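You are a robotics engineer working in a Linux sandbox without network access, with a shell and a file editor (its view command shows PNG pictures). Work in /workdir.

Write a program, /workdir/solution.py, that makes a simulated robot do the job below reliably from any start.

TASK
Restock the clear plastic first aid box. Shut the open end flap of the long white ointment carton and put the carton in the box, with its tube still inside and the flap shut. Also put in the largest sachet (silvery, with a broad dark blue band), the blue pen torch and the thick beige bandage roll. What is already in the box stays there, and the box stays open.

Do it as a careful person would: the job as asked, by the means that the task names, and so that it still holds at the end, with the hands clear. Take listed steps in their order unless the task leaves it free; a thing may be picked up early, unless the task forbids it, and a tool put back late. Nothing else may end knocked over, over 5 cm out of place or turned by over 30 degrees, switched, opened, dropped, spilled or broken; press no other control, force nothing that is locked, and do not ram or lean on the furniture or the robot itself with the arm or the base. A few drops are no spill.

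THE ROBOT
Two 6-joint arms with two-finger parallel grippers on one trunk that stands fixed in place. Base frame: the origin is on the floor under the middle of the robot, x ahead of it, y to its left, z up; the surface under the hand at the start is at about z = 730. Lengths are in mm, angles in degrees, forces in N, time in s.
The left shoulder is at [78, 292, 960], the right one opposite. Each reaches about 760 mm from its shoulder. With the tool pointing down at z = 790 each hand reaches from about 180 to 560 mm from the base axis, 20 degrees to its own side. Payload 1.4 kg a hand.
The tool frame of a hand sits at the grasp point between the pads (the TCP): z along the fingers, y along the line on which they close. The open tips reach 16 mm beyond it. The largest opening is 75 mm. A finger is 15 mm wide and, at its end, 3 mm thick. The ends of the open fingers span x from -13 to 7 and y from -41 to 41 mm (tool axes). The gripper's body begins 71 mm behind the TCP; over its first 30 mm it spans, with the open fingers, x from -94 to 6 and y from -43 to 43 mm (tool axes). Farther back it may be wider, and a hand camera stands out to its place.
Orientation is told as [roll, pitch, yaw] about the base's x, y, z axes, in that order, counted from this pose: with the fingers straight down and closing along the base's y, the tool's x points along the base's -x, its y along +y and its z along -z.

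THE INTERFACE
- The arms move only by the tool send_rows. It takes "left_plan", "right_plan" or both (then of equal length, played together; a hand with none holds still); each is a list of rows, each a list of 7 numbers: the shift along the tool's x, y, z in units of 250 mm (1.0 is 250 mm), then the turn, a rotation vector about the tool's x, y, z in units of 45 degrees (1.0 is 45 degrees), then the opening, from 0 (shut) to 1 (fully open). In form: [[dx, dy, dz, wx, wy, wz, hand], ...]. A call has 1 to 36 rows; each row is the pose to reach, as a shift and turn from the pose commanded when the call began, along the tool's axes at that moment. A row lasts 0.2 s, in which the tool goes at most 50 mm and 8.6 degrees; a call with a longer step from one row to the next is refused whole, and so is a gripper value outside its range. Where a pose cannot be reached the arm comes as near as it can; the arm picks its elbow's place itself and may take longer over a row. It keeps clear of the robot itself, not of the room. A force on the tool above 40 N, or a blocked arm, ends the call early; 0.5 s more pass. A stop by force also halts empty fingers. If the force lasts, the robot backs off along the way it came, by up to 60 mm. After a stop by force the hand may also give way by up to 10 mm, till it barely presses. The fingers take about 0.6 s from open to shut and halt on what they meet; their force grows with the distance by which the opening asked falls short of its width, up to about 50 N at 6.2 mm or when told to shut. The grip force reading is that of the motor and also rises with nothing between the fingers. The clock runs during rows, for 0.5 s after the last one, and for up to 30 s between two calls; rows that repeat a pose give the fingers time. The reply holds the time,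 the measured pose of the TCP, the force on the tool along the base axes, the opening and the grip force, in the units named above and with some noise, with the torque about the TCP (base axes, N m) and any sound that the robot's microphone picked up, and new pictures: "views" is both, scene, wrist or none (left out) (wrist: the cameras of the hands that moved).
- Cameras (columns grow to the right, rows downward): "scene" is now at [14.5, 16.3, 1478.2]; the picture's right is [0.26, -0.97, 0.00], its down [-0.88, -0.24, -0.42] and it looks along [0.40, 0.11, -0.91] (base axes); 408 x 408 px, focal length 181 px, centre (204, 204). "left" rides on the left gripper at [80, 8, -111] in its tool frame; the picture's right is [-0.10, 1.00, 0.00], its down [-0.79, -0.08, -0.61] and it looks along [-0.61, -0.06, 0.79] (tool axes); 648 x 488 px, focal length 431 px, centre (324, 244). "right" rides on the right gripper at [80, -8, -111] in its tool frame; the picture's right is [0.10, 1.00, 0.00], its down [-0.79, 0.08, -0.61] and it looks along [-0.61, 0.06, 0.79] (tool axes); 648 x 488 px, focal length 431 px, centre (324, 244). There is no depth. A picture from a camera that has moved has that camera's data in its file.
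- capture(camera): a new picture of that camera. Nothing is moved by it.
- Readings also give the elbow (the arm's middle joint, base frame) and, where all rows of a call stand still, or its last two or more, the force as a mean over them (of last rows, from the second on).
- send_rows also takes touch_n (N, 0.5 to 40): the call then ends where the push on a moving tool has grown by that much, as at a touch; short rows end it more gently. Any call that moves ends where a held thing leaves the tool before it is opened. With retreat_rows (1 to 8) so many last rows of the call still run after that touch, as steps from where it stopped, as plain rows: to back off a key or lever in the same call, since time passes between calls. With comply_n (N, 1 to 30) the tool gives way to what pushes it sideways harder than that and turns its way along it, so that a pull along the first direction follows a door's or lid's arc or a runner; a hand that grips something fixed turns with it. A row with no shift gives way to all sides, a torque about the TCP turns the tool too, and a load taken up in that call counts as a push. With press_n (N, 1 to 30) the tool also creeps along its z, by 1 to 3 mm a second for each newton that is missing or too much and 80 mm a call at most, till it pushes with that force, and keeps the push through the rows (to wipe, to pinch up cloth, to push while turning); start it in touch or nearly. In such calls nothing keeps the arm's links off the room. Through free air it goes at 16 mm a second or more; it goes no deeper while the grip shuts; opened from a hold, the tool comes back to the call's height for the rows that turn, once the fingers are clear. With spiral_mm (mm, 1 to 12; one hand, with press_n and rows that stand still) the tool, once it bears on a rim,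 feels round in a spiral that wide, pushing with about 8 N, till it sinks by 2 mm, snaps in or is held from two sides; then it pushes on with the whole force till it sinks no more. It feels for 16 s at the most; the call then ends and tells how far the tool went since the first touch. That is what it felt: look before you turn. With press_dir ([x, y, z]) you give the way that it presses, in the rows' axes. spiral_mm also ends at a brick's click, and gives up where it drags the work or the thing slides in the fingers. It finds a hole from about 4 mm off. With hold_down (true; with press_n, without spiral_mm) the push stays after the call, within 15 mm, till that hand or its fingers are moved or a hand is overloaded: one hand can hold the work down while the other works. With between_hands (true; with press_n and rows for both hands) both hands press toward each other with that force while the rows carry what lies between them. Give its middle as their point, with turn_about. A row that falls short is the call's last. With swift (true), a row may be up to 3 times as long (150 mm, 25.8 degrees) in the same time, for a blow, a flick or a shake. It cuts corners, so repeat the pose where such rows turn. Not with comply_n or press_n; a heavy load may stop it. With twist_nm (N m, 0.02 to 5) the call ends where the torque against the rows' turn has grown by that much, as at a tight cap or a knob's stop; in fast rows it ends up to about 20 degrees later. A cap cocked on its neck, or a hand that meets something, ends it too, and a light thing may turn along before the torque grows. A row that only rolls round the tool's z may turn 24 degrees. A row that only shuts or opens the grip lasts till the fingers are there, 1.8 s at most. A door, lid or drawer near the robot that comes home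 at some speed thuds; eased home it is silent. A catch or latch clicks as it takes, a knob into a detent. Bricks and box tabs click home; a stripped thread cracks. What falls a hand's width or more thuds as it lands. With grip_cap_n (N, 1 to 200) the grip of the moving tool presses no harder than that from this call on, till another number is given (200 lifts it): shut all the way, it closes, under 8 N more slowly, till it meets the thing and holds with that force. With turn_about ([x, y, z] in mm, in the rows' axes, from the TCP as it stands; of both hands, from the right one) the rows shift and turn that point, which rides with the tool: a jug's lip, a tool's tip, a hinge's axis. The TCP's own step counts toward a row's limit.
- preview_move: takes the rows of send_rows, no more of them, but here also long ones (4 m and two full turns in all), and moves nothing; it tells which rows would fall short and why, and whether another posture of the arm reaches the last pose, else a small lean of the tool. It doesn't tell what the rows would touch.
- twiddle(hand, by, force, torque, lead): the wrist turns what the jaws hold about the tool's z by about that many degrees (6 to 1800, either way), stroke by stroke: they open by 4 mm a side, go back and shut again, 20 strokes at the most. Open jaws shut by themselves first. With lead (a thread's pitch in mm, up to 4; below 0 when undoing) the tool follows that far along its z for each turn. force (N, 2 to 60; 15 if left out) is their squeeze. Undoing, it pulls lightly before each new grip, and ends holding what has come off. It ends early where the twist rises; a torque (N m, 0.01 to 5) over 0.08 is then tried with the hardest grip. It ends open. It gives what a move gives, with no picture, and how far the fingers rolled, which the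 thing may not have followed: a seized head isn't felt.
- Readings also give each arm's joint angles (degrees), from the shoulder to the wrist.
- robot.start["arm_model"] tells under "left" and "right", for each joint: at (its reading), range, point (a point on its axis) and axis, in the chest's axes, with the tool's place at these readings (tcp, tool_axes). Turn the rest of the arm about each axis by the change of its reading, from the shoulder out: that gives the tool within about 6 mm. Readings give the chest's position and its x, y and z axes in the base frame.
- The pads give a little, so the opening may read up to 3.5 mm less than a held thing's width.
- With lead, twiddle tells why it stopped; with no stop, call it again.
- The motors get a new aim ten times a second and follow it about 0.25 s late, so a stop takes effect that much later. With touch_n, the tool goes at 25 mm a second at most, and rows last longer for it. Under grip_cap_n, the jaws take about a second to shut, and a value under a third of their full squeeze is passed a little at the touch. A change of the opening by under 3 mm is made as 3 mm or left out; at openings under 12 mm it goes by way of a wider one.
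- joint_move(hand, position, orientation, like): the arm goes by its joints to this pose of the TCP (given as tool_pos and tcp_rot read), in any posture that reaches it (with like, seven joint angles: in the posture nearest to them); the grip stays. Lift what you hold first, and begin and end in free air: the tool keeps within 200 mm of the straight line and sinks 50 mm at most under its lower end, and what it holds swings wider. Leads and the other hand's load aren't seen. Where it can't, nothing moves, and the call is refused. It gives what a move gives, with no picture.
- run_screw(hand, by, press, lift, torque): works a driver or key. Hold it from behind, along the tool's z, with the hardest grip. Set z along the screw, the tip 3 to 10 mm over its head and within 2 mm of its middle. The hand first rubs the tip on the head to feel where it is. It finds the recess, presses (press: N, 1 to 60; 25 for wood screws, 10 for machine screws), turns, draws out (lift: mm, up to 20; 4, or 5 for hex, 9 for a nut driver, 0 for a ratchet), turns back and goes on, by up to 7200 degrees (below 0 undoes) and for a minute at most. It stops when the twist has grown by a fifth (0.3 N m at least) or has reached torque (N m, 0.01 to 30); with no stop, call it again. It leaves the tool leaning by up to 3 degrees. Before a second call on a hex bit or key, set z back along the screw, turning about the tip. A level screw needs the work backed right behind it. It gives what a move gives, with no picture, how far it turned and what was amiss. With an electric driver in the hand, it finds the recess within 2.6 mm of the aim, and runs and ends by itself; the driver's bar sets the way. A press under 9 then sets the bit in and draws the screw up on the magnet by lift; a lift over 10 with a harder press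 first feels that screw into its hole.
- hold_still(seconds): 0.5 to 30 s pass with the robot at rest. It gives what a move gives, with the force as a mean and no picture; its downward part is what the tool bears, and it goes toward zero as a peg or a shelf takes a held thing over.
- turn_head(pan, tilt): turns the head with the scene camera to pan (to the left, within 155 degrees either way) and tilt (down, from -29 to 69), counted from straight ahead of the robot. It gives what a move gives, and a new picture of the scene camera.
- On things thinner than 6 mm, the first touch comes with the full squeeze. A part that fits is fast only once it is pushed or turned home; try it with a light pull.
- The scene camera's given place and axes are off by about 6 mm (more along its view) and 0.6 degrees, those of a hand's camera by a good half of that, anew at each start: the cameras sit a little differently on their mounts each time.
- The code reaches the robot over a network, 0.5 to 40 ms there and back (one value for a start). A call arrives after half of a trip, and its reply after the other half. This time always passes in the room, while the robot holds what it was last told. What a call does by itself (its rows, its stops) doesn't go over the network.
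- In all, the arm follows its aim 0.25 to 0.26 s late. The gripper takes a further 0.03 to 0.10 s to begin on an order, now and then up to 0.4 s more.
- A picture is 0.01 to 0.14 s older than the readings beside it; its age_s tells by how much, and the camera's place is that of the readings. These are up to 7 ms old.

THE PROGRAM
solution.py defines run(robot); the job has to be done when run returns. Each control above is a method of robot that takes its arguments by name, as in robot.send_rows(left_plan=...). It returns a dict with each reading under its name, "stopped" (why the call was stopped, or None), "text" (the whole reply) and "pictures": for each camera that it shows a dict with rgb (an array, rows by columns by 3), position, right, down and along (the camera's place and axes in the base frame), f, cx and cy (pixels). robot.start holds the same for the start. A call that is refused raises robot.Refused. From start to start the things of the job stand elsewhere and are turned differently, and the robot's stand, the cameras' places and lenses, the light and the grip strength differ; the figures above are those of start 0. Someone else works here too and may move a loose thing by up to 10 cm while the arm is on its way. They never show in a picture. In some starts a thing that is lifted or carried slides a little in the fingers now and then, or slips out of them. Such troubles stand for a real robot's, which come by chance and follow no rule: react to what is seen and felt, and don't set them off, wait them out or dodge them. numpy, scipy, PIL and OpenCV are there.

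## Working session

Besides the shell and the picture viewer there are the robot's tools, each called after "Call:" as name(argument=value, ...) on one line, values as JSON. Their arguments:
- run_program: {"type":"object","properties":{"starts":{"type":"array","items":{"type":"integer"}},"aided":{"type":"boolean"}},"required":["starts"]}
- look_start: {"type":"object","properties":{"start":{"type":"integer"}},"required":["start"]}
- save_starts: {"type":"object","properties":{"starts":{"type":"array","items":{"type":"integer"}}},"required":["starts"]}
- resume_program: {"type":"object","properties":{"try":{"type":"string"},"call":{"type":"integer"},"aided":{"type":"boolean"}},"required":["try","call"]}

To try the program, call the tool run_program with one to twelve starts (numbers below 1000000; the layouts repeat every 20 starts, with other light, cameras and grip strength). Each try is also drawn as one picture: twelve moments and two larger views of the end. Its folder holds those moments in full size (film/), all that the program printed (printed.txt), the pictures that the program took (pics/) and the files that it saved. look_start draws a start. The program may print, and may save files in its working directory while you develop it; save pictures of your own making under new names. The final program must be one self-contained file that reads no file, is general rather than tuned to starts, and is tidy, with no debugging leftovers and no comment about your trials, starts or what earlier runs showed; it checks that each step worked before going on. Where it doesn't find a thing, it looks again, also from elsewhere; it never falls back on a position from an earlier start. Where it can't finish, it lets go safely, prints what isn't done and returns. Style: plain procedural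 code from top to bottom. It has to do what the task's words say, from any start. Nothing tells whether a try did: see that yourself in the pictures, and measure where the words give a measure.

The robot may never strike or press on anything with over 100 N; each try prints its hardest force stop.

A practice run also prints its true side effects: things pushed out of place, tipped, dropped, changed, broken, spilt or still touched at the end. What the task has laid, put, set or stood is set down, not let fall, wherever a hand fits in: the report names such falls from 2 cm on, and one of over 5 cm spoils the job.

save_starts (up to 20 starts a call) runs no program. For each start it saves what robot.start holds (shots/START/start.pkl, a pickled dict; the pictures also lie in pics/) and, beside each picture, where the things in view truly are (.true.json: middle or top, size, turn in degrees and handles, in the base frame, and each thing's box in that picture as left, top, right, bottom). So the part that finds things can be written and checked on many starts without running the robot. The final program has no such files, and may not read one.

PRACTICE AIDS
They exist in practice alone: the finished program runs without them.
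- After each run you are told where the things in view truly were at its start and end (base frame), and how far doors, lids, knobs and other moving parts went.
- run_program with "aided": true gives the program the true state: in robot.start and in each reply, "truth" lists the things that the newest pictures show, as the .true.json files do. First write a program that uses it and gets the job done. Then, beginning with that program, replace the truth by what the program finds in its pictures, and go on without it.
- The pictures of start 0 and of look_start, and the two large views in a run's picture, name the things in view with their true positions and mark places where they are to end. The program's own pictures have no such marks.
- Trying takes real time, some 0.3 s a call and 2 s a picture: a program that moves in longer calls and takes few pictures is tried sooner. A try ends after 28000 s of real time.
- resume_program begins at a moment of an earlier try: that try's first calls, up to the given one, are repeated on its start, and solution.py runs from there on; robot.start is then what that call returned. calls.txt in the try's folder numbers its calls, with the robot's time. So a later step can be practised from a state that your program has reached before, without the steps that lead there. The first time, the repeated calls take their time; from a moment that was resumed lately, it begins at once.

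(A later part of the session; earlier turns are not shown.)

```bash
cd /workdir && cat dev/trace.py && cat src/10_head.py src/20_arm.py src/30_move.py
```

```text
# ======== DEV TRACING
import pickle,os,time,sys,builtins
np.set_printoptions(suppress=True,precision=1,linewidth=200)
LOG=open('log.txt','w'); CALLS=[0]; BOT=[None]; VIEWS=[]; FR=[]
def log(*a): builtins.print(CALLS[0],*a,file=LOG,flush=True)
class Counted:
    def __init__(s,r): s.r=r; s.start=r.start; s.Refused=r.Refused
    def __getattr__(s,n):
        f=getattr(s.r,n)
        def g(**k):
            CALLS[0]+=1; rep=f(**k)
            extra=[l for l in rep.get('text','').split('\n') if l.strip() and not any(l.startswith(k) for k in('clock','left_','right_','chest','head','truth','left joints','right joints'))]
            if n!='capture' and (extra or rep.get('stopped')): log('   TEXT',' | '.join(extra)[:300],rep.get('stopped'))
            return rep
        return g
def P_(p): return None if p is None else '%s %.1f'%(p[0],heading(p[1]))
def wrapf(name,before=None,after=None):
    f=globals()[name]
    def g(*a,**k):
        if before: before(*a,**k)
        r=f(*a,**k)
        if after: after(r,*a,**k)
        return r
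    globals()[name]=g
def dump(bot,tag):
    pickle.dump(({k:v for k,v in bot.items() if k!='robot'},CALLS[0]),open('state_%03d_%s.pkl'%(CALLS[0],tag),'wb')); log('== STATE',tag,'clock',bot['reply']['clock'])
def st(bot,hand):
    r=bot['reply']; return '%s tcp %s F %s w %.1f g %.1f'%(hand[0],pose_of(bot,hand)[0],np.array(r[hand+'_wrist_force']),r[hand+'_width'],r[hand+'_finger_force'])
def keep(r,bot,hand):
    VIEWS.append(dict({k:v for k,v in r.items() if k not in('rgb',)},call=CALLS[0],places=dict(bot['places']),stowed=list(bot['stowed']),held=bot['held'],shut=bot['flap shut']))
    VIEWS[-1]['free']=cv2.imencode('.png',r['free'])[1]
wrapf('look',after=keep)
wrapf('locate',before=lambda bot,kind:dump(bot,kind),after=lambda r,bot,kind:log(' located',kind,r,'shut',bot['flap shut']))
wrapf('flap_stands_out',after=lambda r,views,c:log('  flapdark %.2f'%marks(views, "carton", compose(c, flat_pose(73, 0, 25, 0)), (9, 11), 1.0)[0][..., 0].mean(axis=0).max(),local(c,views[0]['pose'][0])))
wrapf('refine',after=lambda r,views,kind,place:log('  refine',kind,len(views),'fit %.2f'%r[1],P_(r[0]),'d',local(place,r[0][0])[:2]))
wrapf('spot',after=lambda r,bot,views,kind,near=None:log(' spot',kind,r,P_(bot['places'].get(kind))))
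wrapf('seek',before=lambda bot,kind:(log(' SEEK',kind),builtins.print('seek',kind,CALLS[0])))
wrapf('level_arms',after=lambda r,bot,*a:log(' level',r,bot['arms']['left']['errors'][-1]))
wrapf('play',after=lambda r,bot,hand,path,*a,**k:path and bot['places'] and pose_of(bot,hand)[0][2]<840 and log('   play',len(path),st(bot,hand),'err',pose_of(bot,hand)[0]-true_pose(bot['arms'][hand],path[-1])[0],r or ''))
wrapf('hold',after=lambda r,bot,hand,o,*a,**k:log('   hold',o,st(bot,hand)))
wrapf('rise',after=lambda r,bot,hand,*a,**k:log('   rise',st(bot,hand),r or ''))
wrapf('go_above',after=lambda r,bot,hand,*a,**k:log('   above',st(bot,hand)))
wrapf('plan_take',after=lambda r,bot,kind,place:log(' plan_take',kind,r[0],r[0] and turn_of(place[1].T@r[1][1]@FINGERS_DOWN.T),'%.1f'%r[2]))
wrapf('changes',after=lambda r,*a:(log(' changed',*map(int,r)),r[0]<800 and builtins.print('changed',r,CALLS[0])))
wrapf('lower',after=lambda r,bot,hand,*a:log('   lower %.1f'%r,st(bot,hand)))
wrapf('play',after=lambda r,bot,hand,*a,**k:FR.append((CALLS[0],hand,bot['arms'][hand]['told'],bot['arms'][hand]['lead'],joints_of(bot,hand),bot['reply'][hand+'_wrist_force'])))
wrapf('set_down',before=lambda bot,pose,*a:pose and log(' set_down',P_(compose(invert(bot['places']['box']),compose(pose,bot['held'][2]))),'tilt %.0f'%np.degrees(np.arccos(np.clip(compose(pose,bot['held'][2])[1][2,2],-1,1)))))
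wrapf('track',after=lambda r,views,kind,place:log('  TRACK',kind,'fit %.2f'%r[1],'d',local(place,r[0][0])[:2],'%.1f'%wrap(heading(r[0][1])-heading(place[1]))))
def print(*a): builtins.print(*a,CALLS[0]); log('PRINT',*a)
_run=run
RESUME=os.environ.get('X') or None
def run(robot):
    robot=Counted(robot)
    try:
        if RESUME:
            bot,CALLS[0]=pickle.load(open(RESUME,'rb')); bot['robot']=robot; bot['reply']=robot.start
            job(bot); withdraw(bot); print('stowed',bot['stowed'])
        else: _run(robot)
    except Trouble as t: print('GAVE UP',t)
    finally:
        pickle.dump(VIEWS,open('views.pkl','wb')); pickle.dump(FR,open('fr.pkl','wb'))
"""Restock the first aid box: shut the ointment carton, then put it, the sachet, the torch and the bandage in the box.

Lengths are in mm and angles in degrees. A pose is a pair (position, axes as matrix columns) in the base frame.
"""
import functools
import itertools

import cv2
import numpy as np

HANDS = ("left", "right")
TABLE = 730.0
UP = np.array([0.0, 0.0, 1.0])
JOINTS = [0, 1, 3, 4, 5, 6]
FINGERS_DOWN = np.diag([-1.0, 1.0, -1.0])
OPEN = 75.0
TIP = np.array([6.3, 0.0, 14.8])
TIP_SPAN = 78.7
WRIST = np.array([-44.5, 0.0, -166.0])
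WRIST_LINK = 73.8
TRUNK_PLATE = ((-65, -420, 790), (163, 420, 861))
FRICTION_LAG = np.array([0.15, 0.45, 0.36, 0.18, 0.26, 0.26])


class Trouble(Exception):
    """A step did not work out."""


# ---------------------------------------------------------------- geometry

def turn(vector):
    return cv2.Rodrigues(np.radians(np.asarray(vector, float)))[0]


def turn_of(axes):
    return np.degrees(cv2.Rodrigues(np.asarray(axes, float))[0].ravel())


def about_z(angle):
    return turn([0, 0, angle])


def unit(vector):
    return vector / np.linalg.norm(vector, axis=-1, keepdims=True)


def length(vector):
    return float(np.linalg.norm(vector))


def wrap(angle, period=360.0):
    return (angle + period / 2) % period - period / 2


def apply(pose, points):
    return np.asarray(points, float) @ pose[1].T + pose[0]


def local(pose, points):
    return (np.asarray(points, float) - pose[0]) @ pose[1]


def compose(outer, inner):
    return apply(outer, inner[0]), outer[1] @ inner[1]


def invert(pose):
    return -pose[0] @ pose[1], pose[1].T


def shifted(pose, shift):
    return pose[0] + shift, pose[1]


def between(a, b, part):
    return a[0] + (b[0] - a[0]) * part, turn(turn_of(b[1] @ a[1].T) * part) @ a[1]


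def square_up(axes):
    u, _, v = np.linalg.svd(np.asarray(axes, float))
    return u @ v


def heading(axes):
    return float(np.degrees(np.arctan2(axes[1, 0], axes[0, 0])))


def flat_pose(x, y, z, yaw):
    return np.array([x, y, z], float), about_z(yaw)


# ---------------------------------------------------------------- arm model

def read_pose(reply, hand):
    roll, pitch, yaw = reply[hand + "_tcp_rot"]
    axes = about_z(yaw) @ turn([0, pitch, 0]) @ turn([roll, 0, 0]) @ FINGERS_DOWN
    return np.array(reply[hand + "_tool_pos"], float), axes


def given_pose(picture):
    return np.array(picture["position"], float), square_up(np.c_[picture["right"], picture["down"], picture["along"]])


def make_arm(start, hand):
    """The chain of one arm, its camera mount, its calibration and what it was last told."""
    model, chest = start["arm_model"][hand], np.array(start["chest position"], float)
    arm = {"name": hand, "at": np.array(model["at"])[JOINTS], "range": np.array(model["range"])[JOINTS],
           "points": np.array(model["point"])[JOINTS] + chest, "axes": unit(np.array(model["axis"], float)[JOINTS]),
           "tool": (np.array(model["tcp"]) + chest, square_up(np.array(model["tool_axes"]).T)),
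           "mount": compose(invert(read_pose(start, hand)), given_pose(start["pictures"][hand])),
           "errors": np.zeros(len(ERROR_SPREAD)), "told": np.array(start[hand + "_joint angles"])[JOINTS],
           "lead": np.zeros(6), "opening": OPEN}
    arm["bare"] = bare_angles(arm, arm["tool"])
    arm["sense"] = np.sign(bare_angles(arm, chain(arm, arm["at"] + 1)[0]) - arm["bare"])
    return arm


def chain(arm, joints):
    """The tool's pose and the joints' points and axes at these angles."""
    shift, axes, points, hinges = np.zeros(3), np.eye(3), np.empty((6, 3)), np.empty((6, 3))
    for i, (point, axis, angle) in enumerate(zip(arm["points"], arm["axes"], np.radians(joints - arm["at"]))):
        points[i], hinges[i] = axes @ point + shift, axes @ axis
        axes = axes @ cv2.Rodrigues(axis * angle)[0]
        shift = points[i] - axes @ point
    return compose((shift, axes), arm["tool"]), points, hinges


def bare_angles(arm, pose):
    """Swing, lift, bend, pitch, sway and roll of an ideal arm at one pose or many; not a number where out of reach."""
    points, (place, axes) = arm["points"], pose
    upper, fore = length(points[2] - points[1]), length(points[3] - points[2])
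    wrist = place + axes @ WRIST - points[0]
    swing = np.arctan2(wrist[..., 1], wrist[..., 0])
    outward = np.cos(swing)[..., None] * axes[..., 0, :] + np.sin(swing)[..., None] * axes[..., 1, :]
    sideways = np.cos(swing) * axes[..., 1, 2] - np.sin(swing) * axes[..., 0, 2]
    pitch = np.arctan2(outward[..., 2], axes[..., 2, 2]) % (2 * np.pi)
    out = np.hypot(wrist[..., 0], wrist[..., 1]) - length((points[1] - points[0])[:2]) - WRIST_LINK * np.sin(pitch)
    up = wrist[..., 2] - (points[1] - points[0])[2] - WRIST_LINK * np.cos(pitch)
    cosine = (out ** 2 + up ** 2 - upper ** 2 - fore ** 2) / (2 * upper * fore)
    bend = np.arccos(np.where(np.abs(cosine) < 1, cosine, np.nan))
    lift = np.arctan2(out, up) - np.arctan2(fore * np.sin(bend), upper + fore * np.cos(bend))
    hinge = np.sin(pitch)[..., None] * axes[..., 2, :] - np.cos(pitch)[..., None] * outward
    roll = np.arctan2(hinge[..., 1], -hinge[..., 0])
    return np.degrees(np.stack([swing, lift, bend, pitch - lift - bend, np.arcsin(sideways), roll], axis=-1))


def rough_angles(arm, pose):
    """About what the motors read when the tool truly is at one pose or many."""
    foot = invert(footing(arm, arm["errors"]))
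    return arm["at"] + arm["sense"] * (bare_angles(arm, compose(foot, pose)) - arm["bare"]) - arm["errors"][:6]


# How far off the arm may be: its joints' zeros, their sag per 100 mm of lever, the camera's turn on its mount,
# the tilt of the arm's foot and its shift.
ERROR_SPREAD = np.array([1.0, 2.0, 2.5, 2.5, 1.5, 2.5, 0.01, 0.2, 0.4, 0.6, 0.8, 0.5, 0.3, 0.3, 0.3, 1.0, 1.0, 6.0, 6.0, 6.0])


def joint_errors(arm, joints, errors):
    tool, points, hinges = chain(arm, joints)
    lever = np.cross(apply(tool, [-30, 0, -110]) - points, -UP) / 100
    return errors[:6] + errors[6:12] * (hinges * lever).sum(axis=1)


def footing(arm, errors):
    tilt = turn([errors[15], errors[16], 0])
    return arm["points"][0] - tilt @ arm["points"][0] + errors[17:20], tilt


def true_pose(arm, joints, errors=None):
    """Where the tool truly is when the motors read these angles."""
    errors = arm["errors"] if errors is None else errors
    return compose(footing(arm, errors), chain(arm, joints + joint_errors(arm, joints, errors))[0])


def camera_pose(arm, joints, errors=None):
    errors = arm["errors"] if errors is None else errors
    twist = turn(errors[12:15])
    return compose(true_pose(arm, joints, errors), compose((TIP - twist @ TIP, twist), arm["mount"]))


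def slack(arm, joints):
    """How many degrees the joints keep from their ends; not a number where they are out of reach."""
    return np.minimum(joints - arm["range"][:, 0], arm["range"][:, 1] - joints).min(axis=-1)


def motor_angles(arm, pose, margin=1.0):
    """What the motors read when the tool truly is at a pose; None where that is out of reach."""
    joints = wanted = rough_angles(arm, pose)
    for _ in range(2):
        if not slack(arm, joints) > -5:
            return None
        joints = joints + wanted - rough_angles(arm, true_pose(arm, joints))
    return joints if slack(arm, joints) > margin else None


@functools.lru_cache(maxsize=None)
def hand_balls(opening):
    """Balls (x, y, z, radius in tool axes) that fill the fingers, the gripper's body, its camera and the wrist."""
    balls = []
    for z, side in itertools.product((16, 11, 5, -2, -9, -16, -24, -32, -40, -48, -56, -70), (-1, 1)):
        thick = np.interp(-z, [-16, 2, 38, 63], [3, 5.5, 20, 26])
        back = np.interp(-z, [-16, 20, 40, 55], [-6, -33, -59, -94])
        for x in np.linspace(7, back, 2 + int(-back) // 20):
            balls += [(x, side * opening / 2, z, 0), (x, side * (opening / 2 + thick), z, 0)]
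    balls += [(x, y, -86, 16) for x in np.linspace(-80, -8, 5) for y in (-30, -10, 10, 30)]
    balls += [(-44, 0, z, 38) for z in (-115, -140, -166, -195)]
    balls += [(10, 0, -115, 14), (30, 0, -122, 14), (55, 0, -126, 14), (86, -5, -124, 21), (86, 5, -124, 21)]
    return np.array(balls, float)


def placed(pose, balls):
    """Balls at one pose or many."""
    middles = balls[:, :3] @ np.swapaxes(pose[1], -1, -2) + pose[0][..., None, :]
    return np.concatenate([middles, np.broadcast_to(balls[:, 3:], middles.shape[:-1] + (1,))], axis=-1)


def arm_balls(arm, joints, opening):
    """Balls in the base frame that fill a whole arm."""
    balls = placed(true_pose(arm, joints), hand_balls(round(opening)))
    points = chain(arm, joints)[1]
    links = np.vstack([np.linspace(points[i], points[i + 1], 7) for i in (1, 2)] + [points[4]])
    return np.vstack([balls, np.c_[links, np.full(len(links), 45.0)]])


def block(frame, low, high):
    """An obstacle between two corners in a frame."""
    return compose(frame, (np.add(low, high) / 2, np.eye(3))), np.subtract(high, low) / 2


def gap_to(balls, blocks):
    least = np.inf
    for pose, half in blocks:
        beyond = np.abs(local(pose, balls[..., :3])) - half
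        gaps = np.linalg.norm(np.maximum(beyond, 0), axis=-1) + np.minimum(beyond.max(axis=-1), 0) - balls[..., 3]
        least = np.minimum(least, gaps.min(axis=-1))
    return least


def gap_to_trunk(arm, joints, balls):
    """How far balls that ride on the tool keep off the plate on which the arms stand: as read, and less strictly as calibrated."""
    plate, bent = [block(flat_pose(0, 0, 0, 0), *TRUNK_PLATE)], joints + joint_errors(arm, joints, arm["errors"])
    return min(gap_to(placed(chain(arm, joints)[0], balls), plate), gap_to(placed(chain(arm, bent)[0], balls), plate) + 6)


def gap_between(balls, others):
    apart = np.linalg.norm(balls[:, None, :3] - others[None, :, :3], axis=2)
    return float((apart - balls[:, 3:] - others[:, 3]).min())


# ---------------------------------------------------------------- moving

def other(hand):
    return HANDS[1 - HANDS.index(hand)]


def nearest_first(bot, point):
    return sorted(HANDS, key=lambda hand: length(bot["arms"][hand]["points"][0] - point))


def joints_of(bot, hand):
    return np.array(bot["reply"][hand + "_joint angles"])[JOINTS]


def pose_of(bot, hand):
    return true_pose(bot["arms"][hand], joints_of(bot, hand))


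def balls_of(bot, hand):
    return arm_balls(bot["arms"][hand], joints_of(bot, hand), bot["reply"][hand + "_width"])


def play(bot, hand, path, last=None):
    """Lead the motors through a list of joint angles, a row each and ahead of their friction. Tells what stopped them.

    The path starts from where the arm is, or else carries on from the last angles of the path before it.
    """
    arm, aims = bot["arms"][hand], []
    last = joints_of(bot, hand) if last is None else last
    offset = arm["told"] - arm["lead"] - last
    for joints in path:
        arm["lead"] = np.clip(arm["lead"] + 3 * (joints - last), -FRICTION_LAG, FRICTION_LAG)
        aims.append(np.clip(joints + offset + arm["lead"], arm["range"][:, 0] + 0.2, arm["range"][:, 1] - 0.2))
        last = joints
    while aims:
        batch, aims = aims[:36], aims[36:]
        steps = [compose(invert(chain(arm, arm["told"])[0]), chain(arm, aim)[0]) for aim in batch]
        rows = [np.r_[step[0] / 250, turn_of(step[1]) / 45, arm["opening"] / OPEN].tolist() for step in steps]
        reply = bot["reply"] = bot["robot"].send_rows(**{hand + "_plan": rows})
        arm["told"] = batch[-1]
        if reply["stopped"] or "out of reach" in reply["text"]:
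            arm["told"] = joints_of(bot, hand) + arm["lead"]
        if reply["stopped"]:
            return reply["stopped"]
    return None


def hold(bot, hand, opening, rows=1, **options):
    """Set the fingers' opening while the arm stands."""
    arm = bot["arms"][hand]
    arm["opening"] = float(opening)
    bot["reply"] = bot["robot"].send_rows(**{hand + "_plan": [[0] * 6 + [opening / OPEN]] * rows}, **options)
    return bot["reply"][hand + "_width"]


def sweep(arm, start, goal, stride=38.0):
    """Joint angles from start to goal, evenly spaced in steps that a row can take."""
    probes = [chain(arm, start + (goal - start) * k / 12)[0] for k in range(13)]
    most = max(max(length(b[0] - a[0]) / stride, length(turn_of(b[1] @ a[1].T)) * 6.2 / stride) for a, b in zip(probes, probes[1:]))
    count = int(np.ceil(12 * most + 0.01))
    return [start + (goal - start) * k / count for k in range(1, count + 1)]


def line(arm, joints, goals, stride):
    """Joint angles along straight lines from the tool's pose at these angles through some goals; None if they are out of reach."""
    path = []
    for start, goal in zip([true_pose(arm, joints)] + goals, goals):
        count = int(np.ceil(max(length(goal[0] - start[0]), 6.2 * length(turn_of(goal[1] @ start[1].T))) / stride + 0.01))
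        path += [motor_angles(arm, between(start, goal, k / count), 0.3) for k in range(1, count + 1)]
    return None if any(joints is None for joints in path) else path


def must(stopped):
    if stopped:
        raise Trouble("a hand was stopped: " + stopped)


def slide(bot, hand, goals, stride=15.0, rows=99, until=None):
    """Move the tool straight through some true poses, so many rows a call, till a test of how far it went in a call holds."""
    arm = bot["arms"][hand]
    path = line(arm, joints_of(bot, hand), goals, stride)
    if path is None:
        raise Trouble("a pose is out of reach")
    for k in range(0, len(path), rows):
        before = pose_of(bot, hand)[0]
        must(play(bot, hand, path[k:k + rows], path[k - 1] if k else None))
        if until and until(pose_of(bot, hand)[0] - before):
            return True
    return False


def settle(bot, hand, goal, within=2.2, stride=15.0):
    """Move straight to a pose in free air and work off what the soft joints leave."""
    for _ in range(4):
        slide(bot, hand, [goal], stride)
        now = pose_of(bot, hand)
        if length(now[0] - goal[0]) < within and length(turn_of(now[1] @ goal[1].T)) < 0.6 * within:
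            return


def lowest(arm, joints, balls):
    balls = placed(true_pose(arm, joints), balls)
    return float((balls[:, 2] - balls[:, 3]).min())


def route(bot, hand, start, goal, load=None, stride=38.0):
    """A way by the joints that does not sag under its ends and keeps off the robot itself; None if there is none."""
    arm, others, opening = bot["arms"][hand], balls_of(bot, other(hand)), round(bot["arms"][hand]["opening"])
    balls = hand_balls(opening) if load is None else np.vstack([hand_balls(opening), load])

    def gaps(joints):
        return np.array([lowest(arm, joints, balls) - TABLE, gap_to_trunk(arm, joints, balls),
                         gap_between(arm_balls(arm, joints, opening), others)])

    needed = np.min([gaps(start) - 4, gaps(goal) - 4, [125, 15, 25]], axis=0)
    for back, bend in ((0, 0), (4, 0), (8, 0), (15, 4), (5, -10), (25, 5), (10, -20), (40, 10), (20, -30)):
        middle = (start + goal) / 2 + [0, -back, bend, 0, 0, 0]
        path = sweep(arm, start, middle, stride) + sweep(arm, middle, goal, stride)
        if all((gaps(joints) > needed).all() for joints in path):
            return path
    return None


def travel(bot, hand, goal, load=None, stride=38.0):
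    """Go by the joints through free air."""
    path = route(bot, hand, joints_of(bot, hand), goal, load, stride)
    if path is None:
        raise Trouble("there is no free way for the " + hand + " arm")
    must(play(bot, hand, path))


def park_angles(bot, hand):
    side = 1 if hand == "left" else -1
    return motor_angles(bot["arms"][hand], (np.array([215.0, 330.0 * side, TABLE + 260]), FINGERS_DOWN))


def park(bot, hand):
    if np.abs(park_angles(bot, hand) - joints_of(bot, hand)).max() > 6:
        travel(bot, hand, park_angles(bot, hand))


def look(bot, hand):
    """A new picture of a hand's camera, with the camera's true pose."""
    arm = bot["arms"][hand]
    view = dict(bot["robot"].capture(camera=hand)["pictures"][hand], hand=hand, joints=joints_of(bot, hand))
    view["pose"] = camera_pose(arm, view["joints"])
    view["free"] = free_pixels(arm, view, bot["reply"][hand + "_width"])
    view["white"] = table_white(view)
    return view


def viewpoints(bot, hand, spot, distances=(230, 290, 350), leans=(-10, 10, 30)):
    """Joint angles from which a hand's camera sees a spot, with the hand well above the table's things."""
    arm, others, found = bot["arms"][hand], balls_of(bot, other(hand)), []
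    swing = np.degrees(np.arctan2(*(spot - arm["points"][0])[1::-1]))
    for distance, lean, sway, roll in itertools.product(distances, leans, (-18, 0, 18), (-70, -35, 0, 35, 70)):
        axes = about_z(swing) @ turn([0, -lean, 0]) @ turn([sway, 0, 0]) @ about_z(roll) @ FINGERS_DOWN
        pose = (spot - axes @ (arm["mount"][0] + distance * unit(np.array([-0.42, 0, 0.91]))), axes)
        if pose[0][0] < 190 or pose[0][2] < TABLE + 115:
            continue
        joints = motor_angles(arm, pose, margin=5)
        if joints is None or lowest(arm, joints, hand_balls(OPEN)) < TABLE + 110:
            continue
        if gap_to_trunk(arm, joints, hand_balls(OPEN)) > 20 and gap_between(arm_balls(arm, joints, OPEN), others) > 50:
            found.append(joints)
    return found


def most_varied(choices, count):
    """Of a list of joint angles, so many that differ most, in an order that is short to go through."""
    picked = choices[:1]
    while 0 < len(picked) < min(count, len(choices)):
        picked.append(max(choices, key=lambda q: min(length((q - p) * [2, 1, 1, 1, 2, 0.7]) for p in picked)))
    return sorted(picked, key=lambda q: q[5])
```

```bash
cd /workdir && cat src/50_find.py src/60_survey.py
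```

```text
# ---------------------------------------------------------------- finding things

# How a thing looks from above, at a level over its foot. Each patch is (x from, x to, y from, y to) in the thing's own axes
# with its (darkness, blueness, greenness) against the table, or None for a part that is not judged.
CARTON_TOP = [((-68, 64, -14, 17), (0, 0, 0)), ((-59, 59, -3.6, 7.9), (0.7, 0.17, 0)), ((-40, 29, -1.6, 5.9), (0.42, 0.04, 0)),
              ((39, 54, -1, 5), (0.42, 0.07, 0)), ((-43, 5, 10, 13.5), (0.2, 0, 0)), ((26, 56, 10, 14), (0.25, 0, 0))]
LOOKS = {
    "open carton": {"level": 25, "weights": (1, 1.5, 1.5), "least": 0.53,
                    "patches": [((59, 84, -14, 14), (0, 0, 0)), ((66.5, 76.4, -14, 14), (0.57, 0.16, 0))] + CARTON_TOP},
    "carton": {"level": 25, "weights": (1, 1.5, 1.5), "least": 0.53, "patches": CARTON_TOP},
    "sachet": {"level": 2, "flipped": (-5, -49), "weights": (1, 1, 2), "least": 0.62,
               "patches": [((-56, 56, -39, 33), (0.06, 0, 0)), ((-42, 50, -12, 28), (0.17, 0.02, 0)), ((-42, -22, -12, 24), (0.28, 0.12, 0)),
                           ((-44.6, 39.5, -31.6, -17.4), (0.62, 0.45, 0.02)), ((-41, 36, -28, -21), (0.42, 0.27, 0.02))]},
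    "torch": {"level": 8, "depth": 6, "weights": (0.3, 1, 2), "least": 0.55,
              "patches": [((-90, 90, -20, 20), (0.1, 0, 0)), ((-59, 55, -9, 9), (0.5, 0.7, 0.03)), ((17, 44, -5, 5), None)]},
    "bandage": {"level": 21, "depth": 13, "weights": (0, 1, 1.5), "least": 0.6,
                "patches": [((-52, 52, -35, 35), (0, 0, 0)), ((-39, 39, -22, 22), (0, -0.31, 0.07))]},
    "box": {"level": 9, "weights": (1, 0, 0), "least": 0.4,
            "patches": [((-100, 100, -139, 139), (0, 0, 0)), ((-85, 85, -112, 112), (0.9, 0, 0)), ((-73, 73, -124, 124), (0.9, 0, 0)),
                        ((-73, 73, -112, 112), None)]},
}


def table_white(view):
    pixels = view["rgb"][view["free"] > 0][::7].astype(np.float32)
    grey = pixels.mean(axis=1)
    low, high = np.percentile(grey, [55, 90])
    return np.maximum(np.median(pixels[(grey >= low) & (grey <= high)], axis=0), 1)


def marks_of(view, kind, frame, half, scale):
    """A plan of how dark, blue and green each point is against the table, and how steeply the view sees it."""
    eye = local(frame, view["pose"][0])
    plan, seen = plan_of(view, cv2.GaussianBlur(view["rgb"], (0, 0), view["f"] / eye[2]), frame, half, scale)
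    plan = plan / view["white"]
    grey = plan.mean(axis=2) * seen
    if kind == "box":
        dark = np.clip((0.45 - grey) / 0.25, 0, 1)
    else:
        ground = cv2.morphologyEx(grey, cv2.MORPH_CLOSE, np.ones((int(36 * scale) | 1,) * 2))
        dark = 1 - (grey + 0.02) / (ground + 0.02)
    red, green, blue = np.log(plan + 0.08).transpose(2, 0, 1)
    x, y = np.meshgrid(np.arange(grey.shape[1]) / scale - half[0], half[1] - np.arange(grey.shape[0]) / scale)
    steep = (eye[2] ** 2 / ((x - eye[0]) ** 2 + (y - eye[1]) ** 2 + eye[2] ** 2)) ** 3
    return np.dstack([dark, blue - red, green - (red + blue) / 2]), seen * steep


def marks(views, kind, frame, half, scale):
    """The marks pooled over some views, and what they saw. A thing with depth has its tint both above and below the frame."""
    total, weight, depth = 0.0, 0.0, LOOKS[kind].get("depth", 0) * UP
    for view in views:
        plan, steep = marks_of(view, kind, shifted(frame, depth), half, scale)
        if depth.any():
            under, also = marks_of(view, kind, shifted(frame, -depth), half, scale)
            plan, steep = np.where(np.abs(under[..., 1:2]) < np.abs(plan[..., 1:2]), under, plan), np.minimum(steep, also)
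        total, weight = total + plan * steep[..., None], weight + steep
    return total / (weight[..., None] + 1e-4) * LOOKS[kind]["weights"], weight > 1e-3


def stencil(kind, scale):
    """A thing's look as a square image: its three marks, and how much each point is judged."""
    patches = LOOKS[kind]["patches"]
    reach = int(np.ceil(scale * max(np.hypot(np.abs(box[:2]).max(), np.abs(box[2:]).max()) for box, _ in patches)))
    steps = np.arange(-reach, reach + 1)
    image = np.zeros((len(steps), len(steps), 4), np.float32)
    for (x0, x1, y0, y1), values in patches:
        across = np.clip(np.minimum(steps - x0 * scale, x1 * scale - steps) + 0.5, 0, 1)
        down = np.clip(np.minimum(-steps - y0 * scale, y1 * scale + steps) + 0.5, 0, 1)
        paint = np.zeros(4) if values is None else np.r_[np.multiply(values, LOOKS[kind]["weights"]), 1]
        image += np.outer(down, across)[..., None] * (paint - image)
    return image


def match(views, kind, frame, half, scale, angles, allowed=None):
    """The best place and turn of a thing within half of a frame's origin: its pose, and how well the part in sight fits."""
    image = stencil(kind, scale)
    reach = len(image) // 2
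    plan, seen = marks(views, kind, frame, (half[0] + reach / scale, half[1] + reach / scale), scale)
    stack = np.dstack([2 * plan, -(plan ** 2).sum(axis=2)]).astype(np.float32)
    x, y = np.meshgrid(np.arange(stack.shape[1] - 2 * reach) / scale - half[0], half[1] - np.arange(stack.shape[0] - 2 * reach) / scale)
    places = apply(frame, np.dstack([x, y, 0 * x]))
    barred = 0 if allowed is None else 9.0 * ~allowed(places)
    best = (None, -np.inf)
    for angle in angles:
        kernel = cv2.warpAffine(image, cv2.getRotationMatrix2D((reach, reach), float(angle), 1), image.shape[:2])
        energy = (kernel[..., :3] ** 2).sum(axis=2)
        in_sight = cv2.matchTemplate(seen.astype(np.float32), energy, cv2.TM_CCORR)
        fits = cv2.matchTemplate(stack, kernel, cv2.TM_CCORR) / np.maximum(in_sight, 0.7 * energy.sum()) - barred
        row, column = np.unravel_index(fits.argmax(), fits.shape)
        if fits[row, column] > best[1]:
            best = ((places[row, column], frame[1] @ about_z(angle)), float(fits[row, column]))
    return best


def refine(views, kind, place):
    """A thing's pose on its foot, very near a place, and how well it fits there."""
    level = LOOKS[kind]["level"] * UP
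    pose, fit = match(views, kind, shifted(place, level), (14, 8), 1.5, np.arange(-5, 5.1, 0.5))
    return shifted(pose, -level), fit


def track(views, kind, place):
    """Like refine, for a thing that may have been shifted by some centimetres."""
    level = LOOKS[kind]["level"] * UP
    return refine(views, kind, shifted(match(views, kind, shifted(place, level), (60, 40), 0.5, range(-12, 13, 4))[0], -level))


def find(views, kind, middle=(420, 60, TABLE), half=(320, 540), allowed=None):
    """Seek a thing that stands as high as a middle and within half of it. Gives its pose on its foot; None where nothing fits."""
    level = LOOKS[kind]["level"]
    rough = match(views, kind, flat_pose(*(middle + level * UP), 0), half, 0.4, range(0, 360, 5), allowed)[0]
    ways = (flat_pose(0, 0, -level, 0), flat_pose(*LOOKS[kind].get("flipped", (0, 0)), -level, 180))
    pose, fit = max((refine(views, kind, compose(rough, way)) for way in ways), key=lambda one: one[1])
    return pose if fit > LOOKS[kind]["least"] else None


def flap_stands_out(views, carton):
    """Whether the dark band of the flap shows beyond the carton's end, seen from above."""
    darkness = marks(views, "carton", compose(carton, flat_pose(73, 0, 25, 0)), (9, 11), 1.0)[0][..., 0]
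    return darkness.mean(axis=0).max() > 0.38


def changes(before, after, box):
    """How many square mm look otherwise in a second view from the same place: inside the box, and along its walls."""
    (old, seen), (new, still_seen) = (plan_of(view, cv2.GaussianBlur(view["rgb"], (0, 0), 1.5) / view["white"],
                                              shifted(box, 38 * UP), (90, 129), 1.0) for view in (before, after))
    near = np.ones((9, 9), np.uint8)
    seen = cv2.erode((seen & still_seen).astype(np.uint8), near) > 0
    new = new * np.median(old[seen] / (new[seen] + 0.01), axis=0)
    changed = seen & (np.maximum(new - cv2.dilate(old, near), cv2.erode(old, near) - new).max(axis=2) > 0.12)
    return changed[22:-22, 22:-22].sum(), changed.sum() - changed[14:-14, 14:-14].sum()


def bottle_first(views, box):
    """The box's pose, turned so that the brown bottle in it lies at its -y end."""
    blueness = marks(views, "sachet", shifted(box, 34 * UP), (60, 100), 0.5)[0][..., 1]
    return box if np.percentile(blueness[-32:], 5) < np.percentile(blueness[:32], 5) else compose(box, flat_pose(0, 0, 0, 180))


# ---------------------------------------------------------------- looking round

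# Rows of an overview: the hand's x, its height over the table and its outward lean.
OVERVIEWS = ([(225, 260, 0), (320, 290, 10), (420, 290, 15)], [(260, 330, -8), (370, 330, 25), (440, 220, 30)])


def overview(bot, hand, rows):
    """Pictures of a hand's side of the table from high up."""
    views, columns = [], (340, 110) if hand == "left" else (-230, -40)
    park(bot, other(hand))
    for y, order in zip(columns, (1, -1)):
        for x, height, lean in rows[::order]:
            poses = [(np.array([x - short, y, TABLE + height]), turn([0, -lean, 0]) @ FINGERS_DOWN) for short in (0, 40, 80)]
            reached = [joints for joints in (motor_angles(bot["arms"][hand], pose) for pose in poses) if joints is not None]
            views += look_from(bot, hand, reached[:1])
    return views


def look_from(bot, hand, stations):
    """A picture from each of these joint angles to which there is a free way."""
    views, bot["arms"][hand]["opening"] = [], OPEN
    for joints in stations:
        if route(bot, hand, joints_of(bot, hand), joints) is not None:
            travel(bot, hand, joints)
            views.append(look(bot, hand))
    return views


def look_down(bot, place):
    """A picture of a place on the table, from as steeply above as a hand can take it clear of the box's walls."""
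    walls, point = box_blocks(bot["places"]["box"]), np.r_[place[0][:2], TABLE]

    def cost(joints):
        sight = np.linspace(point + 20 * UP, camera_pose(bot["arms"][hand], joints)[0], 20)
        slant = np.degrees(np.arccos(unit(sight[-1] - sight[0])[2]))
        return slant + max(30 - gap_to(np.c_[sight, np.zeros(20)], walls), 0) + np.abs(joints - joints_of(bot, hand)).sum() / 40

    for distances, hand in itertools.product(((260, 320), (380, 440)), nearest_first(bot, point)):
        park(bot, other(hand))
        for joints in sorted(viewpoints(bot, hand, point, distances, (-25, -12, 0, 15, 30)), key=cost):
            for view in look_from(bot, hand, [joints]):
                return view
    raise Trouble("no hand can look at a place")


def look_again(bot, view):
    """A new picture from where an earlier one was taken."""
    park(bot, other(view["hand"]))
    bot["arms"][view["hand"]]["opening"] = OPEN
    travel(bot, view["hand"], view["joints"])
    return look(bot, view["hand"])


def guise(bot, kind):
    return "open carton" if kind == "carton" and not bot["flap shut"] else kind


def spot(bot, views, kind, near=None):
    """Find a thing in the views, apart from the box and the other things, and note its place. Tells whether it was found."""
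    taken = [block(place, (-90, -129, -50), (90, 129, 99)) if name == "box" else block_of(bot, name, 10)
             for name, place in bot["places"].items() if name != kind and name not in bot["stowed"]]

    def allowed(points):
        return np.all([(np.abs(local(pose, points)) > half)[..., :2].any(axis=-1) for pose, half in taken], axis=0)

    window = () if near is None else (np.r_[near[0][:2], TABLE], (135, 135))
    place = find(views, guise(bot, kind), *window, allowed=allowed if taken and kind != "box" else None)
    if place is not None:
        bot["places"][kind] = bottle_first(views, place) if kind == "box" else place
    return place is not None


def seek(bot, kind):
    """Find a thing anew: from several sides round its last place, then all over the table. Tells whether it was found."""
    last = bot["places"].get(kind)
    for hand in [] if last is None else nearest_first(bot, last[0]):
        park(bot, other(hand))
        views = look_from(bot, hand, most_varied(viewpoints(bot, hand, np.r_[last[0][:2], TABLE], (350, 410)), 3))
        if views and spot(bot, views, kind, last):
            return True
    return any(spot(bot, [view for hand in HANDS for view in overview(bot, hand, rows)], kind) for rows in OVERVIEWS)


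def level_arms(bot, views, points):
    """Raise or lower the whole model so that the print on the carton lies at the carton's height. Tells whether it could."""
    on_top = local(bot["places"]["carton"], points)
    on_top = on_top[(np.abs(on_top - [0, 0, 25]) < [55, 14, 20]).all(axis=1)]
    if len(on_top) < 30:
        return False
    rise = 25 - np.median(on_top[:, 2])
    for arm in bot["arms"].values():
        arm["errors"][-1] += rise
    for view in views:
        view["pose"] = shifted(view["pose"], rise * UP)
    return True


def survey(bot):
    """Look the table over, calibrate both arms on what they see, and note where the things lie."""
    views = []
    for hand in HANDS:
        seen = overview(bot, hand, OVERVIEWS[0])
        fit_mount(bot["arms"][hand], seen)
        views += seen
    calibrate(bot["arms"], views)
    for kind in ("box", "carton"):
        if not spot(bot, views, kind) and not seek(bot, kind):
            raise Trouble("the " + kind + " is not in sight")
    for _ in range(3):
        near = []
        for hand in HANDS[::-1]:
            park(bot, other(hand))
            near += look_from(bot, hand, most_varied(viewpoints(bot, hand, apply(bot["places"]["carton"], [30, 0, 25])), 6))
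        views += near
        points = calibrate(bot["arms"], views)
        if spot(bot, near, "carton", bot["places"]["carton"]) and level_arms(bot, views, points):
            for kind in ("box", "bandage", "torch", "carton", "sachet"):
                spot(bot, views, kind)
            bot["clearing"], bot["box view"] = bot["places"]["carton"], look_down(bot, bot["places"]["box"])
            return
        seek(bot, "carton")
    raise Trouble("the arms could not be calibrated")
```

```bash
cd /workdir && cat src/70_plan.py src/80_flap.py
```

```text
# ---------------------------------------------------------------- choosing poses

# size: length, width and height. gap, loose: the opening on the way in, and to let go. low: the fingertips' height when they shut.
# sink: how much lower they feel for the table. force: the grip. held: the openings that show it is held.
# rolls, yaws: how the grip may be turned on it. leeway: its pitch and roll when it is let go. spot: where in the box it goes best.
THINGS = {
    "carton": {"size": (118, 31, 25), "gap": 48, "loose": 39, "low": 4, "sink": 0, "force": 9, "held": (21, 36),
               "rolls": (0, -6, 6, -12, 12), "yaws": (0,), "leeway": (10, 12), "spot": (-14, 12)},
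    "sachet": {"size": (110, 62, 5), "gap": 42, "loose": 32, "low": 0, "sink": 12, "force": 7, "held": (-1, 16),
               "rolls": (0,), "yaws": (0, -25, 25), "leeway": (20, 30), "spot": (32, 22)},
    "torch": {"size": (123, 19, 16), "gap": 40, "loose": 27, "low": 1.5, "sink": 4, "force": 12, "held": (11, 24),
              "rolls": (0, -8, 8, -16, 16), "yaws": (0,), "leeway": (12, 25), "spot": (-40, 15)},
    "bandage": {"size": (77, 42, 42), "gap": 56, "loose": 49, "low": 3, "sink": 0, "force": 8, "held": (18, 48),
                "rolls": (0, -12, 12, -20, 20, -28, 28), "yaws": (0,), "leeway": (18, 40), "spot": (32, 10)},
}
RIM = 77.0
HOVER = TABLE + RIM + 50
BED = 22.0
TAPE_ROLL = ((-72, -100, 0), (-24, -66, 50))
TORCH_KEY = ((-30, -6, -30), (30, 6, 18))


def tight(gap, needed, ample):
    """The cost of a gap: none where it is ample, 1 where it is just enough, endless below that."""
    return np.where(gap >= needed, (np.maximum(ample - gap, 0) / (ample - needed)) ** 2, np.inf)


def cheapest(costs, judge, limit=50.0):
    """The number of the option that costs least once it is judged in full, and that cost; None where none will do."""
    best = None
    for k in np.argsort(costs):
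        if costs[k] >= limit:
            break
        cost = costs[k] + judge(k)
        if cost < limit:
            best, limit = k, cost
    return best, np.inf if best is None else limit


def stacked(poses):
    return np.array([pose[0] for pose in poses]), np.array([pose[1] for pose in poses])


def stretch(arm, pose):
    """The cost of one pose or many in the joints: near their ends, or with the elbow almost straight."""
    joints = rough_angles(arm, pose)
    return tight(slack(arm, joints), 3, 9) + tight(joints[..., 2], 24, 50)


def strain(bot, hand, poses, opening, others=None):
    """How hard it is for an arm to pass through these poses: in its joints, and near the trunk or the other arm."""
    arm, worst = bot["arms"][hand], 0.0
    for pose in poses:
        joints = motor_angles(arm, pose)
        if joints is None:
            return np.inf
        cost = stretch(arm, pose) + tight(gap_to_trunk(arm, joints, hand_balls(round(opening))), 4, 16)
        if others is not None:
            cost += tight(gap_between(arm_balls(arm, joints, opening), others), 12, 40)
        worst = max(worst, cost)
    return worst


def box_blocks(box):
    """The box's four walls with the lid under them."""
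    return [block(box, (-85, -124, 0), (85, 124, 13))] + [
        block(compose(box, flat_pose(0, 0, 0, yaw)), (inner, -span, 0), (inner + 9, span, RIM))
        for yaw, inner, span in ((0, 73, 121), (180, 73, 121), (90, 112, 82), (270, 112, 82))]


def block_of(bot, kind, margin=0.0):
    long, wide, high = THINGS[kind]["size"]
    return block(bot["places"][kind], (-long / 2 - margin, -wide / 2 - margin, 0), (long / 2 + margin, wide / 2 + margin, high))


def obstacles(bot, but):
    """The box and the other things that are still on the table."""
    return box_blocks(bot["places"]["box"]) + [block_of(bot, kind) for kind in bot["places"] if kind not in bot["stowed"] + [but, "box"]]


def thing_balls(kind):
    long, wide, high = THINGS[kind]["size"]
    return np.array([(x, side * (wide - high) / 2, high / 2, high / 2) for x in np.linspace(high - long, long - high, 7) / 2 for side in (-1, 1)])


def standing(axes, middle, low, opening):
    """The pose with these axes that has a point between its fingers and its lowest fingertip at a height."""
    depth = (middle[2] + (hand_balls(round(opening))[:8, :3] @ axes[2]).min() - low) / axes[2, 2]
    return middle - axes @ [0, 0, depth], axes


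def way_out(pose, height):
    """From a pose, first along the pads and then straight up, till the TCP is at a height."""
    backed = shifted(pose, 35 * unit(UP - pose[1][:, 1] * pose[1][2, 1]))
    return [pose, backed, shifted(backed, max(height - backed[0][2], 0) * UP)]


def crowding(pose, opening, blocks):
    """How near a hand comes to the table, fingers aside, and to the obstacles, at a pose and on its way out of it."""
    balls, way = hand_balls(round(opening)), way_out(pose, pose[0][2] + 70)
    bulk = placed(pose, balls[balls[:, 2] < -30])
    cost = tight((bulk[:, 2] - bulk[:, 3]).min() - TABLE, 14, 40)
    return cost + 2 * tight(gap_to(np.vstack([placed(step, balls) for step in way + [between(*way[:2], 0.5)]]), blocks), 1, 14)


def carrying_height(kind, grasp, axes):
    """The TCP's height at which a thing, held with this grasp, is well above the box's rim."""
    balls = placed(compose((np.zeros(3), axes), grasp), thing_balls(kind))
    return TABLE + RIM + 32 - min((balls[:, 2] - balls[:, 3]).min(), -18)


@functools.lru_cache(maxsize=None)
def berths(kind):
    """Poses that a thing may have in the box, in the box's frame, and what each costs."""
    thing, poses, costs = THINGS[kind], [], []
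    balls, spots = thing_balls(kind), np.array(list(itertools.product(range(-48, 49, 8), range(-80, 81, 10))), float)
    for yaw, pitch, roll in itertools.product(range(0, 360, 30), (0, -0.5, 0.5, -1, 1), (0, -0.5, 0.5, -1, 1)):
        axes = about_z(yaw) @ turn([0, pitch * thing["leeway"][0], 0]) @ turn([roll * thing["leeway"][1], 0, 0])
        turned = balls[:, :3] @ axes.T
        turned[:, :2] -= turned[:, :2].mean(axis=0)
        places = np.c_[spots - (balls[:, :3] @ axes.T)[:, :2].mean(axis=0), np.full(len(spots), BED - (turned[:, 2] - balls[:, 3]).min())]
        plan = spots[:, None] + turned[:, :2]
        walls = ([70, 109] - np.abs(plan) - balls[:, 3:]).min(axis=(1, 2))
        tape = np.linalg.norm(plan - np.clip(plan, TAPE_ROLL[0][:2], TAPE_ROLL[1][:2]), axis=2) - balls[:, 3]
        cost = (tight(walls, 3, 12) + tight(tape.min(axis=1), 0, 10) + (((spots - thing["spot"]) / 40) ** 2).sum(axis=1)
                + pitch ** 2 + 0.5 * roll ** 2 + 0.7 * abs(np.cos(np.radians(yaw))))
        poses += [(place, axes) for place in places[np.isfinite(cost)]]
        costs += list(cost[np.isfinite(cost)])
    return stacked(poses), np.array(costs)


def clutter(bot, kind, grasp, poses):
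    """At many poses of a hand, the cost of its fingers and its load meeting what is stowed already; above all the torch's key."""
    hand = hand_balls(THINGS[kind]["loose"])
    fingers, load = placed(poses, hand[np.isin(hand[:, 2], (16, -9, -32))]), placed(poses, placed(grasp, thing_balls(kind)))
    solid = [block_of(bot, name) for name in bot["stowed"] if name != "sachet"]
    cost = np.clip(-gap_to(fingers, solid) / 10, 0, 1) + (kind != "sachet") * np.clip(-gap_to(load, solid) / 8, 0, 2)
    keys = [block(bot["places"]["torch"], *TORCH_KEY)] if "torch" in bot["stowed"] else []
    return cost + 20 * np.clip(1 - np.minimum(gap_to(fingers, keys), gap_to(load, keys)) / 25, 0, 1) ** 2


def plan_put(bot, hand, kind, grasp, limit=50.0):
    """Where in the box a hand best lets go of a thing that it holds with a grasp: the hand's pose and the cost."""
    box, ((places, axes), costs) = bot["places"]["box"], berths(kind)
    to_hand, opening, blocks = invert(grasp), THINGS[kind]["loose"], box_blocks(box) + [block(box, *TAPE_ROLL)]
    places, axes = apply(box, places + axes @ to_hand[0]), box[1] @ axes @ to_hand[1]
    costs = costs + 0.5 * stretch(bot["arms"][hand], (places, axes))
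    places, axes, costs = places[costs < limit], axes[costs < limit], costs[costs < limit]

    def judge(k):
        pose = (places[k], axes[k])
        cost = crowding(pose, opening, blocks)
        return cost if cost == np.inf else cost + strain(bot, hand, way_out(pose, carrying_height(kind, grasp, axes[k]))[::2], opening)

    k, cost = cheapest(costs + clutter(bot, kind, grasp, (places, axes)), judge, limit)
    return None if k is None else (places[k], axes[k]), cost


def plan_lay(bot, hand, kind, grasp, places):
    """The hand's pose in which it best lays a held thing on the table, at or near one of some places; None where it cannot."""
    shifts, opening, blocks = list(itertools.product((0, -10, 10, -20, 20), repeat=2)), THINGS[kind]["loose"], obstacles(bot, kind)
    options = [(shifted(place, [x, y, 0]), k + np.hypot(x, y) / 10) for k, place in enumerate(places) for x, y in shifts]

    def judge(k):
        pose = compose(options[k][0], invert(grasp))
        return (strain(bot, hand, way_out(pose, carrying_height(kind, grasp, pose[1])), opening) + crowding(pose, opening, blocks)
                + tight(gap_to(placed(options[k][0], thing_balls(kind)), blocks), 3, 15))

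    k = cheapest([cost for _, cost in options], judge)[0]
    return None if k is None else compose(options[k][0], invert(grasp))


def grips_on(bot, hand, kind, place):
    """The poses in which a hand can take a thing at a place, with their costs."""
    thing, blocks, grips, costs = THINGS[kind], obstacles(bot, kind), [], []
    for yaw, flip, pitch, roll in itertools.product(thing["yaws"], (0, 180), (0, -12, 12, -22, 22, -32, 32), thing["rolls"]):
        axes = about_z(yaw) @ turn([roll, 0, 0]) @ turn([0, pitch, 0]) @ about_z(flip) @ FINGERS_DOWN
        grip = compose(place, standing(axes, np.array([0, 0, thing["size"][2] / 2]), thing["low"], thing["gap"]))
        cost = strain(bot, hand, way_out(grip, HOVER), thing["gap"])
        if cost < np.inf:
            cost += crowding(grip, thing["gap"], blocks) + (pitch / 35) ** 2 + (roll / (1 + max(thing["rolls"]))) ** 2 + (yaw / 25) ** 2
        grips.append(grip)
        costs.append(cost)
    return grips, costs


def plan_take(bot, kind, place):
    """The hand and the grip with which a thing at a place best gets into the box, and the cost; no hand where none can."""
    best = (None, None, 50.0)
    for hand in nearest_first(bot, bot["places"]["box"][0]):
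        grips, costs = grips_on(bot, hand, kind, place)
        for k in np.argsort(costs):
            if costs[k] < best[2]:
                cost = costs[k] + plan_put(bot, hand, kind, compose(invert(grips[k]), place), best[2] - costs[k])[1]
                best = (hand, grips[k], cost) if cost < best[2] else best
    return best


# ---------------------------------------------------------------- the carton's flap

HINGE = np.array([59.0, 0.0, 25.0])


def plan_hold(bot, hand, carton):
    """A grip across the carton near its closed end that leans away from the flap, and its cost."""
    opening, blocks, grips, costs = THINGS["carton"]["gap"], obstacles(bot, "carton"), [], []
    for flip, lean, roll in itertools.product((0, 180), (5, 15, 22, 30), (0, -4, 4, -8, 8)):
        grip = standing(turn([roll, 0, 0]) @ turn([0, -lean, 0]) @ about_z(flip) @ FINGERS_DOWN, np.array([-30, 0, 12.5]), 4, 31)
        balls = placed(grip, hand_balls(opening))
        grips.append(compose(carton, grip))
        costs.append((roll / 5) ** 2 + tight(HINGE[0] - (balls[:, 0] + balls[:, 3]).max(), -10, 45) + crowding(grips[-1], opening, blocks))
    k, cost = cheapest(costs, lambda k: strain(bot, hand, way_out(grips[k], HOVER), opening))
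    return None if k is None else grips[k], cost


def flap_way(carton, axes):
    """Poses that lead the foremost corner of the shut fingertips down onto the flap and round its hinge."""
    tips = hand_balls(0)[:8, :3] @ axes.T
    lead = tips[tips[:, 0] < tips[:, 0].min() + 1.5].mean(axis=0)
    lead[0] = tips[:, 0].min()
    radius = min(17, 21 - (lead[2] - tips[:, 2].min()))
    arc = [HINGE + radius * np.array([np.sin(a), 0, -np.cos(a)]) for a in np.radians([100, 75, 50, 25, 10])]
    return [compose(carton, (point - lead, axes)) for point in [arc[0] + [10, 0, 85], arc[0] + [0, 0, 14]] + arc]


def plan_push(bot, hand, carton, others):
    """A way for the shut fingers to fold the flap in, such that their tips touch it before their flanks do, and its cost."""
    blocks, ways, costs = obstacles(bot, "carton"), [], []
    for yaw, lean, sway in itertools.product(range(0, 360, 15), (5, 15, 22, 30, 38, 45), (0, -10, 10, -20, 20, -30, 30)):
        axes = turn([0, lean, 0]) @ turn([sway, 0, 0]) @ about_z(yaw) @ FINGERS_DOWN
        points = hand_balls(0)[:, :3] @ axes.T
        flank = points[(points[:, 2] > points[:8, 2].max() + 8) & (points[:, 2] < points[:8, 2].min() + 30)]
        behind = (flank[:, 0].min() if len(flank) else -9) - points[:8, 0].min()
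        ways.append(flap_way(carton, axes))
        costs.append(tight(behind, 0.5, 2.5) + (lean / 60) ** 2 + (sway / 40) ** 2 + 0.3 * abs(np.sin(np.radians(2 * yaw))))

    def judge(k):
        cost = strain(bot, hand, [shifted(ways[k][-1], carton[1] @ [-12, 0, 0]), ways[k][2], ways[k][0]], 0, others)
        return cost if cost == np.inf else cost + crowding(ways[k][-1], 0, blocks) + crowding(ways[k][2], 0, blocks)

    k, cost = cheapest(costs, judge)
    return None if k is None else ways[k], cost


def plan_flap(bot, carton):
    """Which hand holds the carton and how, and the way of the other one; no hand where they cannot both get at it."""
    plans = []
    for hand in HANDS:
        grip, cost = plan_hold(bot, hand, carton)
        if grip is not None:
            holder = arm_balls(bot["arms"][hand], motor_angles(bot["arms"][hand], grip), 31)
            way, more = plan_push(bot, other(hand), carton, holder)
            plans += [(cost + more, hand, grip, way)] if way else []
    return min(plans, key=lambda plan: plan[0])[1:] if plans else (None, None, None)
```

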